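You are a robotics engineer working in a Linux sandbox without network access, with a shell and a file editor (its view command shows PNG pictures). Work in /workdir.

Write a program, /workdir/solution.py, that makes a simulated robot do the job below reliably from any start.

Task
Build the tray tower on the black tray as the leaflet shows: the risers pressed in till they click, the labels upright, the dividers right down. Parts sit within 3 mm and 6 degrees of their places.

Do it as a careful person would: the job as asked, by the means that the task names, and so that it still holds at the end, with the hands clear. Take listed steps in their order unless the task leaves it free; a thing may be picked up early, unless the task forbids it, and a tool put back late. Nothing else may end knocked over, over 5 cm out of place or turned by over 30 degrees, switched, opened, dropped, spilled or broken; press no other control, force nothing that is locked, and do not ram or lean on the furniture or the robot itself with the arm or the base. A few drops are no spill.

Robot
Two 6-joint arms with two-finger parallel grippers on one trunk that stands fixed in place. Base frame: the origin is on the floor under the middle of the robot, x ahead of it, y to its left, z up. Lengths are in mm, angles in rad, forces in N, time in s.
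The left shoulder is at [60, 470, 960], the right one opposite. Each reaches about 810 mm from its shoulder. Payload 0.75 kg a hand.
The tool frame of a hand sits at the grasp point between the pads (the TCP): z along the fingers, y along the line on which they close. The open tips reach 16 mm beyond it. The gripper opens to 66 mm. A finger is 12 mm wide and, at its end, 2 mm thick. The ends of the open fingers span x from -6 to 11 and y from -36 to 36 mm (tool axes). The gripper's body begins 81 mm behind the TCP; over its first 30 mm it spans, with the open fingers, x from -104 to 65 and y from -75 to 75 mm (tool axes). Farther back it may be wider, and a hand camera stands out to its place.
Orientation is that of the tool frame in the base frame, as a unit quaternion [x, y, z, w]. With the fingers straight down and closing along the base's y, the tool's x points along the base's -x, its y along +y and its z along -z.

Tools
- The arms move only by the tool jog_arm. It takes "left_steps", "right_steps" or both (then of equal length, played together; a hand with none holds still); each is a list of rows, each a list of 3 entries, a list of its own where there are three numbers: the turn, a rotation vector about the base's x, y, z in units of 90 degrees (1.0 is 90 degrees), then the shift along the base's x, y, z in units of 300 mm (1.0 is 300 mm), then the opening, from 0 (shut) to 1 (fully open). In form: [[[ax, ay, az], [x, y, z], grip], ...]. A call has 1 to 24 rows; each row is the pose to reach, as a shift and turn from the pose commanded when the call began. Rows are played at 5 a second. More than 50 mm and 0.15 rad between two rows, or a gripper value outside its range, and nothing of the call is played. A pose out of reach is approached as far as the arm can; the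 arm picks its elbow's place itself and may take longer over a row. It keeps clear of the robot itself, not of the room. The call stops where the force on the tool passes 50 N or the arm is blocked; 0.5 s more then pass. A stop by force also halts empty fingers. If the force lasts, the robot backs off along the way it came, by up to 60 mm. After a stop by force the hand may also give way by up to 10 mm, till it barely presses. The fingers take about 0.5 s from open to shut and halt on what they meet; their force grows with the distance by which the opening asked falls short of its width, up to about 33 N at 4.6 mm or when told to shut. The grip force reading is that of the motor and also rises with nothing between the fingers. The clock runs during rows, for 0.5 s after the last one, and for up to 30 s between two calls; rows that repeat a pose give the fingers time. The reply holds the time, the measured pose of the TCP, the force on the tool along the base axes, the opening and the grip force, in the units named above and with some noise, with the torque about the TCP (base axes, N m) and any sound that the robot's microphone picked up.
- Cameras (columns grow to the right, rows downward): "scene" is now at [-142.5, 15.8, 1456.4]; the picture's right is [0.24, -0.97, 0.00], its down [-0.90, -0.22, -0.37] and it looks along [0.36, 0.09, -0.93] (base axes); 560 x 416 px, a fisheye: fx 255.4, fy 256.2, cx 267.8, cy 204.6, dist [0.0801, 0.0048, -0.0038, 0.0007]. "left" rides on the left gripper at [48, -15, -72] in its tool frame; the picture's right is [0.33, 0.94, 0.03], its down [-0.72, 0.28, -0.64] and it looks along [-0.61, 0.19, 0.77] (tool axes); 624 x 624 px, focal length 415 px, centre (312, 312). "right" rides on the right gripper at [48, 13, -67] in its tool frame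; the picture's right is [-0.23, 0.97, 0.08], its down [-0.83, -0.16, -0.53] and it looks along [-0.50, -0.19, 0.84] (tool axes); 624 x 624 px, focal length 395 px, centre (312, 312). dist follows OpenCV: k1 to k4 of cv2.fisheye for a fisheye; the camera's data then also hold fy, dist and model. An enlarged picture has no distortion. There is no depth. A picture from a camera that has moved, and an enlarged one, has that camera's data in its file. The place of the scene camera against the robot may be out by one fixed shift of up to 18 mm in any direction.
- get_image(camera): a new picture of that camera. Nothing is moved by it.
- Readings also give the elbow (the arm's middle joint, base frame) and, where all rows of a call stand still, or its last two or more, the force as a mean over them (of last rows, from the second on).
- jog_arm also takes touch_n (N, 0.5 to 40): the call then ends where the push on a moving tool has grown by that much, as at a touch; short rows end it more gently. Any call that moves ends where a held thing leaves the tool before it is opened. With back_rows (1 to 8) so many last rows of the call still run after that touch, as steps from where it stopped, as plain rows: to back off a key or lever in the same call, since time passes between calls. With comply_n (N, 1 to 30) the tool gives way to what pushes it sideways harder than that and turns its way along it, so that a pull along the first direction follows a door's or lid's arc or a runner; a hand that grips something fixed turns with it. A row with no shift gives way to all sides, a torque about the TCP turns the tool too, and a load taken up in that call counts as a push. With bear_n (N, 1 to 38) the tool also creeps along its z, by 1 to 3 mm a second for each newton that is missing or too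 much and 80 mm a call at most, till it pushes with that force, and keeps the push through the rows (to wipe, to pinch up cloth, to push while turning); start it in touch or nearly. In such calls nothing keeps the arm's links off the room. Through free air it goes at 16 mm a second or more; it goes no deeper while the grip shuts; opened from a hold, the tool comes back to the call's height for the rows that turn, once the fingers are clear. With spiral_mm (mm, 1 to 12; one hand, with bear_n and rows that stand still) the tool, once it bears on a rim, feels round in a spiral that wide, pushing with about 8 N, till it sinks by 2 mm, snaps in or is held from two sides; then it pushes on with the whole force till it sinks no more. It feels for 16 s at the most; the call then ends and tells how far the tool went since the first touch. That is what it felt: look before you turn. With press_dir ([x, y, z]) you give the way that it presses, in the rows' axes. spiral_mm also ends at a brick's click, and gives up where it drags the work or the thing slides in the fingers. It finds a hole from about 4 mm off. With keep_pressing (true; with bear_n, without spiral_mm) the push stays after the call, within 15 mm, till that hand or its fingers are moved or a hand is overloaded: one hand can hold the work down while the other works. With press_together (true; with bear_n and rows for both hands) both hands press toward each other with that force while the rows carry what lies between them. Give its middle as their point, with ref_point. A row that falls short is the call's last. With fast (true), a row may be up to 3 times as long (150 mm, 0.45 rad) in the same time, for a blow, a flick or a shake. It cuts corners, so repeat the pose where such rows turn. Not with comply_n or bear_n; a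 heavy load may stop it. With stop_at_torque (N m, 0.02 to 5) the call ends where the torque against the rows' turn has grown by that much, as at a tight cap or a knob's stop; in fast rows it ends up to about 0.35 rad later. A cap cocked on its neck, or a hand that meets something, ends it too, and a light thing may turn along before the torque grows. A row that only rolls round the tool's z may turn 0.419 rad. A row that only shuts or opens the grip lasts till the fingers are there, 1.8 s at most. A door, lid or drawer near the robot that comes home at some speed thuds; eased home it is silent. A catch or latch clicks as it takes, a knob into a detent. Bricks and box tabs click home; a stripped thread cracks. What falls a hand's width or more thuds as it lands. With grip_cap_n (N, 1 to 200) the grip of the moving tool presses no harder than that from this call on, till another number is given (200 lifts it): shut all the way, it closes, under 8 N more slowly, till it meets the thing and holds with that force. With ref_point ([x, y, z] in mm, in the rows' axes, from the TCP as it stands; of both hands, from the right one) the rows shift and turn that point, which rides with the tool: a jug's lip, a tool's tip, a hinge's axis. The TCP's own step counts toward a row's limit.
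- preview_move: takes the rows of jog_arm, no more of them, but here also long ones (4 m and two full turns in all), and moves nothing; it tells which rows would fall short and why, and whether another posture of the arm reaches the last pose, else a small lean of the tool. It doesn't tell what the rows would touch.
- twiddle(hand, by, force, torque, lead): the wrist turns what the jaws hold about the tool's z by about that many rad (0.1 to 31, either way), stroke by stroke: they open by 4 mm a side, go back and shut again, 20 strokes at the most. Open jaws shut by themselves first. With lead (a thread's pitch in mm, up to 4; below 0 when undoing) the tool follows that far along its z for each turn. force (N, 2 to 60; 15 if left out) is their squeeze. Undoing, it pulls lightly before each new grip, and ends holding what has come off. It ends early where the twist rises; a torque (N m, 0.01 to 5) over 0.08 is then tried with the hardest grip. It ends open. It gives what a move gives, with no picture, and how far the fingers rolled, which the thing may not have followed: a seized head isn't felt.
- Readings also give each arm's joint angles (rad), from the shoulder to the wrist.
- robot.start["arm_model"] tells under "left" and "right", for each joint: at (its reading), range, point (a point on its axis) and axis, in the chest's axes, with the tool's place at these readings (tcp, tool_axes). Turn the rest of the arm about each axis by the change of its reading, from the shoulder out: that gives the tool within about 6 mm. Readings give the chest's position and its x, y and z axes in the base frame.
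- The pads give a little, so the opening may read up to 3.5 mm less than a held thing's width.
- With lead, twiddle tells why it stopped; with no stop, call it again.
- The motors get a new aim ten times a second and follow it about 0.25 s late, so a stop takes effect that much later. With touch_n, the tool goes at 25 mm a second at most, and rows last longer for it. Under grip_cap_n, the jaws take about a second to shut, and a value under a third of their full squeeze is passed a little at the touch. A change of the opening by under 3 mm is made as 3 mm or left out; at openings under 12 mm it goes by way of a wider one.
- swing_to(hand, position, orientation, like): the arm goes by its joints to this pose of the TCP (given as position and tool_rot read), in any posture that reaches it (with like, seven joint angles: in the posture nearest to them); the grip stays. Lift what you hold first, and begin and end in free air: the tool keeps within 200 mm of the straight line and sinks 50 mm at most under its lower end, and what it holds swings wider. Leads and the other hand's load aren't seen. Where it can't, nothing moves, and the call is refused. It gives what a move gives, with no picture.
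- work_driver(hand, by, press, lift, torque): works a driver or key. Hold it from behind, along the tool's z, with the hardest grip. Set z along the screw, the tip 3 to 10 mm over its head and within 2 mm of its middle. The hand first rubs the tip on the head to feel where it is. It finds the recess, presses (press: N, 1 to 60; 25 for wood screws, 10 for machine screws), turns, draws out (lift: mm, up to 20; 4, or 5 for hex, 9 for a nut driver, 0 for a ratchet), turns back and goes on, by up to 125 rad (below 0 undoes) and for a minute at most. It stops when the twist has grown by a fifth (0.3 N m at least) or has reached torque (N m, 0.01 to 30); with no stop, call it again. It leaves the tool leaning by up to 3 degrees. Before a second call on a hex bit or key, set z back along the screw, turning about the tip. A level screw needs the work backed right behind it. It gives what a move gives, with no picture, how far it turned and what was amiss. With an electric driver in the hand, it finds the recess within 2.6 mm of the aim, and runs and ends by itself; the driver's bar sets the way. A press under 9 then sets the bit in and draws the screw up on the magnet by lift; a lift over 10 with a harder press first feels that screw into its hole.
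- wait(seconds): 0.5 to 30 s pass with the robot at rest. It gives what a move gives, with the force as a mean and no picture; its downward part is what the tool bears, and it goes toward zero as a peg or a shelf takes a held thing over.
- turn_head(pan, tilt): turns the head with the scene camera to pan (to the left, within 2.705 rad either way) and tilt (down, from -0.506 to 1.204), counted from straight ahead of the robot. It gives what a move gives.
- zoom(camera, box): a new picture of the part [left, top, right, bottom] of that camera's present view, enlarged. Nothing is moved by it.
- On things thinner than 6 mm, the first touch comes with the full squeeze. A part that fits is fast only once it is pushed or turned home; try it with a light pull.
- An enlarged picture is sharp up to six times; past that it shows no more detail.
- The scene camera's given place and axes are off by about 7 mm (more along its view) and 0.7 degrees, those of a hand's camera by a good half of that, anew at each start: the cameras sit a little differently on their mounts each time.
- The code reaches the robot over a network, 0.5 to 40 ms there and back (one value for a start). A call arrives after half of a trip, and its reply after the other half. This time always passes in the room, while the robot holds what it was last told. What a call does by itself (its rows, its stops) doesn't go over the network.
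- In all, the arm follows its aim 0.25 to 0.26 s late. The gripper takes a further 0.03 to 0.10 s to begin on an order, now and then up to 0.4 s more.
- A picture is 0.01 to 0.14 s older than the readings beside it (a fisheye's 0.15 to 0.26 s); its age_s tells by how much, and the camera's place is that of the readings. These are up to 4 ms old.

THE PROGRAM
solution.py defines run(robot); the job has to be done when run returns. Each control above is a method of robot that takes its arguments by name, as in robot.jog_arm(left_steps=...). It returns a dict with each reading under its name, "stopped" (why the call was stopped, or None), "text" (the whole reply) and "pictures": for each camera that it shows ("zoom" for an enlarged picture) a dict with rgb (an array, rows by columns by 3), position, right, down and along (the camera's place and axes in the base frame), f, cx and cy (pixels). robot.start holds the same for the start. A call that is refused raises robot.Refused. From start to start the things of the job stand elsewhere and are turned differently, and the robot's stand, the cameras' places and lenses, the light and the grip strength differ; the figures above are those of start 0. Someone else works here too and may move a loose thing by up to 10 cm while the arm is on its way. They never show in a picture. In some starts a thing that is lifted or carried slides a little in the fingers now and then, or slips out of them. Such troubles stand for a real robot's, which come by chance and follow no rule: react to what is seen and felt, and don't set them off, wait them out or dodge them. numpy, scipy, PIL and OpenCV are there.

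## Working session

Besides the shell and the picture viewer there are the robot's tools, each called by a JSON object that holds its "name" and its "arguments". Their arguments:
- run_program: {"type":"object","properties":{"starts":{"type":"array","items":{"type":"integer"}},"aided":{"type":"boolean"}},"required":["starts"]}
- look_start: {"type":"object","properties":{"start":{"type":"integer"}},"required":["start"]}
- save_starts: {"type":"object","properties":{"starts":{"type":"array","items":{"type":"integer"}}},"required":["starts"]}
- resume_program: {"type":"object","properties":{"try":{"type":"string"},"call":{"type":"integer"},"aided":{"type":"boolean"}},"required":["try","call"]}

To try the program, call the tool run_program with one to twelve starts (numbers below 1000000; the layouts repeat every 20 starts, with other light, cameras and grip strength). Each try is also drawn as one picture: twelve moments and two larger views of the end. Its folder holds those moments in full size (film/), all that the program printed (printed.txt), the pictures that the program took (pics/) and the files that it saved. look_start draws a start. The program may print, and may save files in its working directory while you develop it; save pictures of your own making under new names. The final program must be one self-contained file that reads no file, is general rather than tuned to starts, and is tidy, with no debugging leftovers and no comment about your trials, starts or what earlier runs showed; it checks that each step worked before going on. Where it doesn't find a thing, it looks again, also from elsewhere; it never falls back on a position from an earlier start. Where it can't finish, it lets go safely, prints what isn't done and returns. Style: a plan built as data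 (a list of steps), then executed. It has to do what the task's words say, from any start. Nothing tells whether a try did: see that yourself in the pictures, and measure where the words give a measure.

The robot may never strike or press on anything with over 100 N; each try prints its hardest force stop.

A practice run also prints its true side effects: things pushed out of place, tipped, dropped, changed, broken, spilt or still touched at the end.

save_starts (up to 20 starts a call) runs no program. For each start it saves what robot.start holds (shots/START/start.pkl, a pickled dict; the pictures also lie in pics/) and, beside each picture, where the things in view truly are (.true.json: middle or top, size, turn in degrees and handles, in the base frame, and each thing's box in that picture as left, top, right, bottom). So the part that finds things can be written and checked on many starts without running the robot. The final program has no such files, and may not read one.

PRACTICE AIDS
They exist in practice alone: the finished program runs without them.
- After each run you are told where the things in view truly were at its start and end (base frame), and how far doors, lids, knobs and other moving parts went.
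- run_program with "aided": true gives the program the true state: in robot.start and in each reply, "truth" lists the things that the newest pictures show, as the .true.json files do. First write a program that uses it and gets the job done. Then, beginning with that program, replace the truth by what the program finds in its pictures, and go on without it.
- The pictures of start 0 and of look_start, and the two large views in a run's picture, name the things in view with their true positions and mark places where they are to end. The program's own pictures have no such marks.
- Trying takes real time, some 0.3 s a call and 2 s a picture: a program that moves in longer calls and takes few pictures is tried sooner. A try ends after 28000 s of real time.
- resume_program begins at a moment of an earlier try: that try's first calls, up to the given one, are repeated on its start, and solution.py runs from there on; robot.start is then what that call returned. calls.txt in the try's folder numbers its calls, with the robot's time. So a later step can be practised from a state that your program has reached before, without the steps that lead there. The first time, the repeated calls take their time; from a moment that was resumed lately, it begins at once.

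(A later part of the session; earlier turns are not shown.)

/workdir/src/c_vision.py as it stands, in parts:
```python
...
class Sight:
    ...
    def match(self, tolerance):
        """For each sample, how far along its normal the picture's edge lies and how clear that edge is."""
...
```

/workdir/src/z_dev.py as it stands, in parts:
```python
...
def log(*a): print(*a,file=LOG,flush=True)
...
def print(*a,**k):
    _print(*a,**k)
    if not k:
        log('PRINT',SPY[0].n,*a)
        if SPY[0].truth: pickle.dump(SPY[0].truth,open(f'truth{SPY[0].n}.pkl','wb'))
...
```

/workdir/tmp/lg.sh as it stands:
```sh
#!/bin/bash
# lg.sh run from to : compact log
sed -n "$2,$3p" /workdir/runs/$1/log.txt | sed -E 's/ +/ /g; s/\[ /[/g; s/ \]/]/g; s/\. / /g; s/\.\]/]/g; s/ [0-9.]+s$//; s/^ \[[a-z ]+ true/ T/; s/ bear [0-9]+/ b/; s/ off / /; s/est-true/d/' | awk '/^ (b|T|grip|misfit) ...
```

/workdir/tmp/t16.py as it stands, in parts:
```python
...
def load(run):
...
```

View /tmp/v.png

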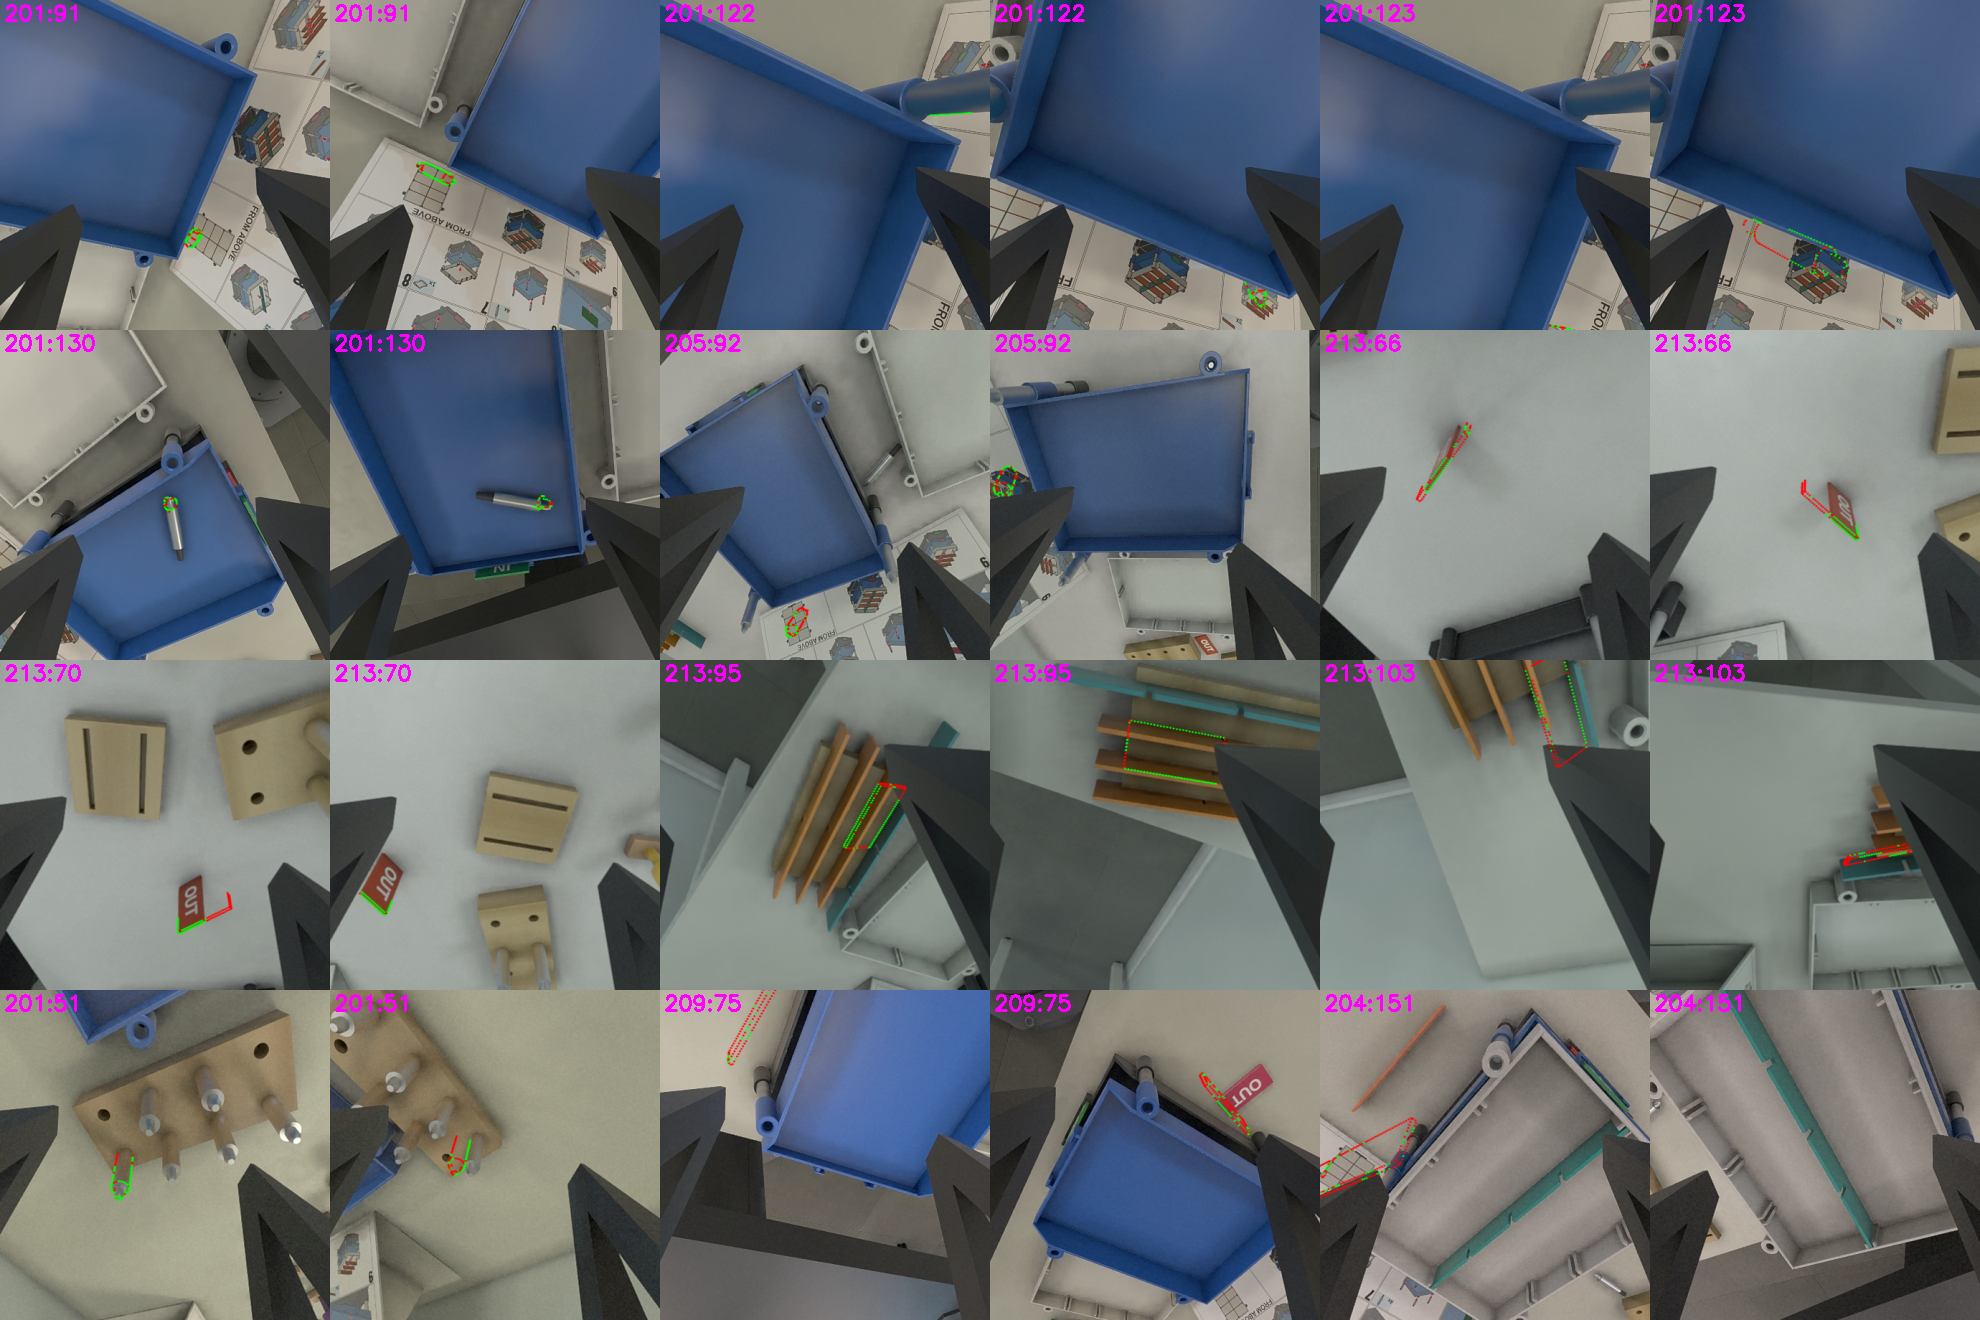

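```bash
cd /workdir; tmp/lg.sh 021_start201 562 612 | cut -c1-260; echo; echo; tmp/lg.sh 021_start204 350 372 | cut -c1-260; echo; ls shots | head -30 | tr '\n' ' '; ls shots/*/pics 2>/dev/null | head -5; python - <<'E'
import json,glob
for n in (0,1,2,9):
    T=json.load(open(f'/workdir/data/ov{n}/truth.json'))
    T=T if isinstance(T,list) else sum(T.values(),[])
    print(n,{t['name']:t['size'] for t in T if 'holder' in t['name'] or 'long' in t['name'] or 'stamp' in t['name']})
E
```

```text
> 849 1269.9 r1737 hunt grip 66.0 w 66.0 0.0;
 fallen L128 riser False grip 66.0 w 66.0 0.1;
 fallen L129 riser False
 fallen L130 riser True [342 -70 836] [riser true [358 -66 856] yaw -37.0 tilt 90 d [-15.7 -3.6 -19.8] lean 50.7]
> 868 1339.2 r1824 pick riser r42f@[0 0 57]
 L131 871 |x|=0.4 ris:208/0.49 T [358 -66 856] yaw -37.0 tilt 90 d [-15 -2.8 -19.8] lean 51.6];
 L132 874 |x|=1.3 ris:162/0.56 T [358 -66 856] yaw -37.0 tilt 90 d [-15 -2.6 -19.5] lean 49.4]; grip 0 w 14.0 33.0;
 L133 882 |x|=1.8 ris:217/0.51 WIDE T [354 -59 878] yaw -34.0 tilt 86 d [-9 0.3 -26.2] lean 44.9];
> 882 1372.6 r1864 put right
PRINT 882 Looking again, as the right arm finds no free way.
PRINT 882 GAVE UP riser
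> 882 1372.6 r1867 lay_down right
= 882 1372.6 r1870 do riser[-85.1 94.55 22]
PRINT 882 Looking again, as no riser is to be seen.
> 882 1372.6 r1870 recover riser
> 890 1372.6 r1883 hunt
PRINT 890 Looking again, as no riser is to be seen.
> 890 1372.6 r1883 recover riser
> 898 1372.6 r1892 hunt
PRINT 898 Looking again, as no riser is to be seen.
> 898 1372.6 r1892 recover riser
> 906 1372.6 r1901 hunt
PRINT 906 Looking again, as no riser is to be seen.
PRINT 906 GAVE UP riser
> 906 1372.6 r1901 lay_down right
= 906 1372.6 r1905 do pen tray[0 0 86.4]
> 906 1372.6 r1905 pick pen tray r0f@[0 84 13]
PRINT 906 Looking again, as the right arm finds no free way.
> 906 1372.6 r1909 recover pen tray
> 914 1372.6 r1922 hunt
> 914 1372.6 r1922 pick pen tray r0f@[0 84 13]
PRINT 914 Looking again, as the right arm finds no free way.
> 914 1372.6 r1925 recover pen tray
> 922 1372.6 r1937 hunt
> 922 1372.6 r1937 pick pen tray r0f@[0 84 13]
PRINT 922 Looking again, as the right arm finds no free way.
> 922 1372.6 r1940 recover pen tray
> 930 1372.6 r1952 hunt
> 930 1372.6 r1952 pick pen tray r0f@[0 84 13]
PRINT 930 Looking again, as the right arm finds no free way.
PRINT 930 GAVE UP pen tray
> 930 1372.6 r1955 lay_down right
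PRINT 930 Giving up, as tray.
> 930 1372.6 r1959 lay_down right
PRINT 930 Not fitted: pen tray, long divider, short divider, short divider, short divider.



> 511 729.0 r903 recover green label grip 16.0 w 16.0 0.1;
> 522 737.1 r915 hunt grip 66.0 w 66.1 0.1;
 fallen L082 green label True [352 132 754] [green label true [355 130 753] yaw 122.0 tilt 90 d [-3.3 1.7 1.3] lean 87.2]
> 528 752.0 r930 pick green label l63@[-14 0 14]
 L083 531 |x|=4.7 gre:698/0.47 WIDE T [399 99 753] yaw 124.0 tilt 90 d [-34.5 26.2 1] lean 89.7];
 L084 534 |x|=0.7 gre:970/0.39 FAILED T [399 99 753] yaw 124.0 tilt 90 d [-34.5 26.2 1] lean 89.7];
PRINT 534 Looking again, as the green label is not where it was thought to be.
> 534 761.6 r938 recover green label
> 545 770.4 r951 hunt grip 66.0 w 66.1 0.0;
 fallen L085 green label True [379 105 753] [green label true [399 99 753] yaw 124.0 tilt 90 d [-19.8 5.6 -0] lean 91.8]
> 551 784.3 r968 pick green label l63@[-14 0 14]
 L086 554 |x|=0.5 gre:833/0.92 T [399 99 753] yaw 124.0 tilt 90 d [-20.2 5.8 0] lean 90.4];
 L087 557 |x|=0.4 gre:789/0.90 T [399 99 753] yaw 124.0 tilt 90 d [-20.1 5.7 0] lean 90.2]; grip 0 w 28.9 32.9;
 L088 565 |x|=1.1 gre:731/0.87 T [400 100 793] yaw 124.0 tilt 90 d [-20 6.2 0.7] lean 90.7];

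0 1 10 11 12 13 14 15 16 17 18 19 2 3 4 5 6 7 8 9 shots/0/pics:
000_left.json
000_left.png
000_left.true.json
000_right.json
0 {'long divider': [212.0, 3.0, 26.0]}
1 {'long divider': [244.0, 3.0, 30.0]}
2 {'long divider': [213.0, 3.0, 26.0]}
9 {'long divider': [233.0, 3.0, 29.0]}
```

```bash
cd /workdir; python - <<'E'
import re,glob,numpy as np,collections
D=collections.defaultdict(list); low=[]
for f in sorted(glob.glob('runs/019*/log.txt')+glob.glob('runs/02[01]*/log.txt')):
    act=''
    for l in open(f):
        if l.startswith('>'): act=l.split()[4]; n=0
        m=re.match(r'\s+(L\d+) \d+ \|x\|=([\d.]+) (.*)',l)
        if m:
            n+=1
            for i,(a,s,sh) in enumerate(re.findall(r'(\w+):(\d+)/([\d.]+)',m[3])):
                D[act,a,i].append(float(sh))
                if float(sh)<.62 and 'FAIL' not in l and not any(k in f for k in('201','213','207')) or float(m[2])>5.5 and i==0 and 'FAIL' not in l: low.append(f"{f[13:-8][1:]}:{m[1][1:]} {act[:4]}{n} {a} {s}/{sh} x{m[2]}{'W'*('WIDE' in l)}")
print(' | '.join(f'{k[0][:4]} {k[1]}{k[2]} {np.percentile(v,2):.2f} {np.median(v):.2f}' for k,v in sorted(D.items())))
print(len(low),' | '.join(low))
import json
for n in (0,1,2,9,5):
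    o={}
    for f in glob.glob(f'/workdir/shots/{n}/pics/*.true.json'):
        T=json.load(open(f)); T=T if isinstance(T,list) else T['things']
        o|={t['name']:t['size'] for t in T if 'holder' in t['name'] or 'long' in t['name'] or 'stamp' in t['name']}
    print(n,o)
E
```

```text
cali bla0 0.34 0.89 | cali blu0 0.87 0.95 | cali pen0 0.85 0.94 | hand blu0 0.90 0.94 | hand gre0 0.83 0.89 | hand lon0 0.84 0.89 | hand pen0 0.88 0.91 | hand red0 0.78 0.89 | hand ris0 0.82 0.92 | hand sho0 0.90 0.95 | hunt blu0 0.93 0.93 | hunt gre0 0.89 0.99 | hunt lon0 0.77 0.96 | hunt pen0 0.93 0.93 | hunt red0 0.95 0.97 | hunt ris0 0.19 0.82 | hunt sho0 0.60 0.96 | lay_ gre0 0.98 0.98 | lay_ lon0 0.14 0.14 | lay_ red0 0.75 0.75 | lay_ sho0 0.08 0.10 | let_ bla0 0.77 0.77 | let_ bla1 0.74 0.88 | let_ blu0 0.84 0.94 | let_ blu1 0.78 0.92 | let_ gre0 0.70 0.83 | let_ lon0 0.85 0.95 | let_ pen0 0.86 0.90 | let_ pen1 0.82 0.89 | let_ red0 0.74 0.86 | let_ ris0 0.82 0.92 | let_ sho0 0.94 0.98 | pick bla0 0.79 0.81 | pick blu0 0.89 0.95 | pick gre0 0.69 0.93 | pick lon0 0.81 0.92 | pick pen0 0.81 0.86 | pick red0 0.56 0.91 | pick ris0 0.67 0.93 | pick sho0 0.78 0.95 | pres blu0 0.88 0.93 | pres gre0 0.67 0.74 | pres lon0 0.82 0.89 | pres pen0 0.86 0.86 | pres red0 0.67 0.88 | pres ris0 0.81 0.90 | pres sho0 0.93 0.94 | push bla0 0.90 0.90 | push bla1 0.73 0.85 | push blu0 0.79 0.94 | push blu1 0.81 0.91 | push gre0 0.51 0.87 | push lon0 0.84 0.93 | push pen0 0.86 0.89 | push pen1 0.84 0.89 | push red0 0.75 0.95 | push ris0 0.80 0.93 | push sho0 0.96 0.98 | put bla0 0.74 0.87 | put bla1 0.67 0.87 | put blu0 0.87 0.94 | put blu1 0.77 0.91 | put gre0 0.58 0.79 | put lon0 0.78 0.92 | put pen0 0.78 0.85 | put pen1 0.26 0.88 | put red0 0.68 0.86 | put ris0 0.80 0.93 | put sho0 0.82 0.93
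12 66:018 put2 gre 489/0.61 x1.0 | 71:136 push3 gre 321/0.49 x0.7 | 74:005 cali5 bla 2255/0.50 x2.4 | 74:044 hunt4 sho 1334/0.57 x1.6W | 77:020 push1 gre 704/0.55 x2.9 | 79:080 put1 gre 493/0.55 x1.6 | 79:081 put2 gre 482/0.61 x1.3W | 79:083 put4 gre 482/0.57 x2.2 | 203:061 put2 bla 939/0.50 x1.5W | 203:063 put4 bla 1011/0.56 x1.5 | 204:083 pick1 gre 698/0.47 x4.7W | 209:020 put3 gre 395/0.61 x2.9W
0 {'long divider': [212.0, 3.0, 26.0]}
1 {'long divider': [244.0, 3.0, 30.0]}
2 {'long divider': [213.0, 3.0, 26.0]}
9 {'long divider': [233.0, 3.0, 29.0]}
5 {'long divider': [212.0, 3.0, 26.0]}
```

```bash
cd /workdir; python - <<'E'
import pickle,glob,numpy as np
for r in ('201','202','203','204','205','209','213'):
    o={}
    for f in sorted(glob.glob(f'runs/021_start{r}/L*.pkl'))[::3]:
        D=pickle.load(open(f,'rb'))
        o|={t['name']:np.array(t['size']) for t in D['truth'] if 'holder' in t['name'] or 'long' in t['name']}
    s=D['scale']; print(r,round(s,3),{k:(v/s).round(1).tolist() for k,v in sorted(o.items())})
E
```

```text
201 1.064 {'long divider': [229.4, 2.8, 28.2]}
202 0.929 {'divider holder': [92.5, 130.2, 15.1], 'label holder': [72.1, 69.9, 14.0], 'long divider': [229.2, 3.2, 28.0], 'oblong stamp': [38.7, 23.7, 66.7], 'riser holder': [65.6, 160.3, 25.8]}
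203 0.921 {'divider holder': [92.3, 130.3, 15.2], 'label holder': [72.7, 70.6, 14.1], 'long divider': [230.2, 3.3, 28.2], 'oblong stamp': [39.1, 23.9, 67.3], 'riser holder': [66.2, 160.7, 26.1]}
204 1.068 {'label holder': [72.1, 70.2, 14.0], 'long divider': [229.3, 2.8, 28.1]}
205 0.924 {'divider holder': [92.0, 129.9, 15.2], 'long divider': [229.5, 3.2, 28.2]}
209 1.016 {'long divider': [229.4, 3.0, 28.5]}
213 1.031 {'long divider': [229.8, 2.9, 28.1]}
```

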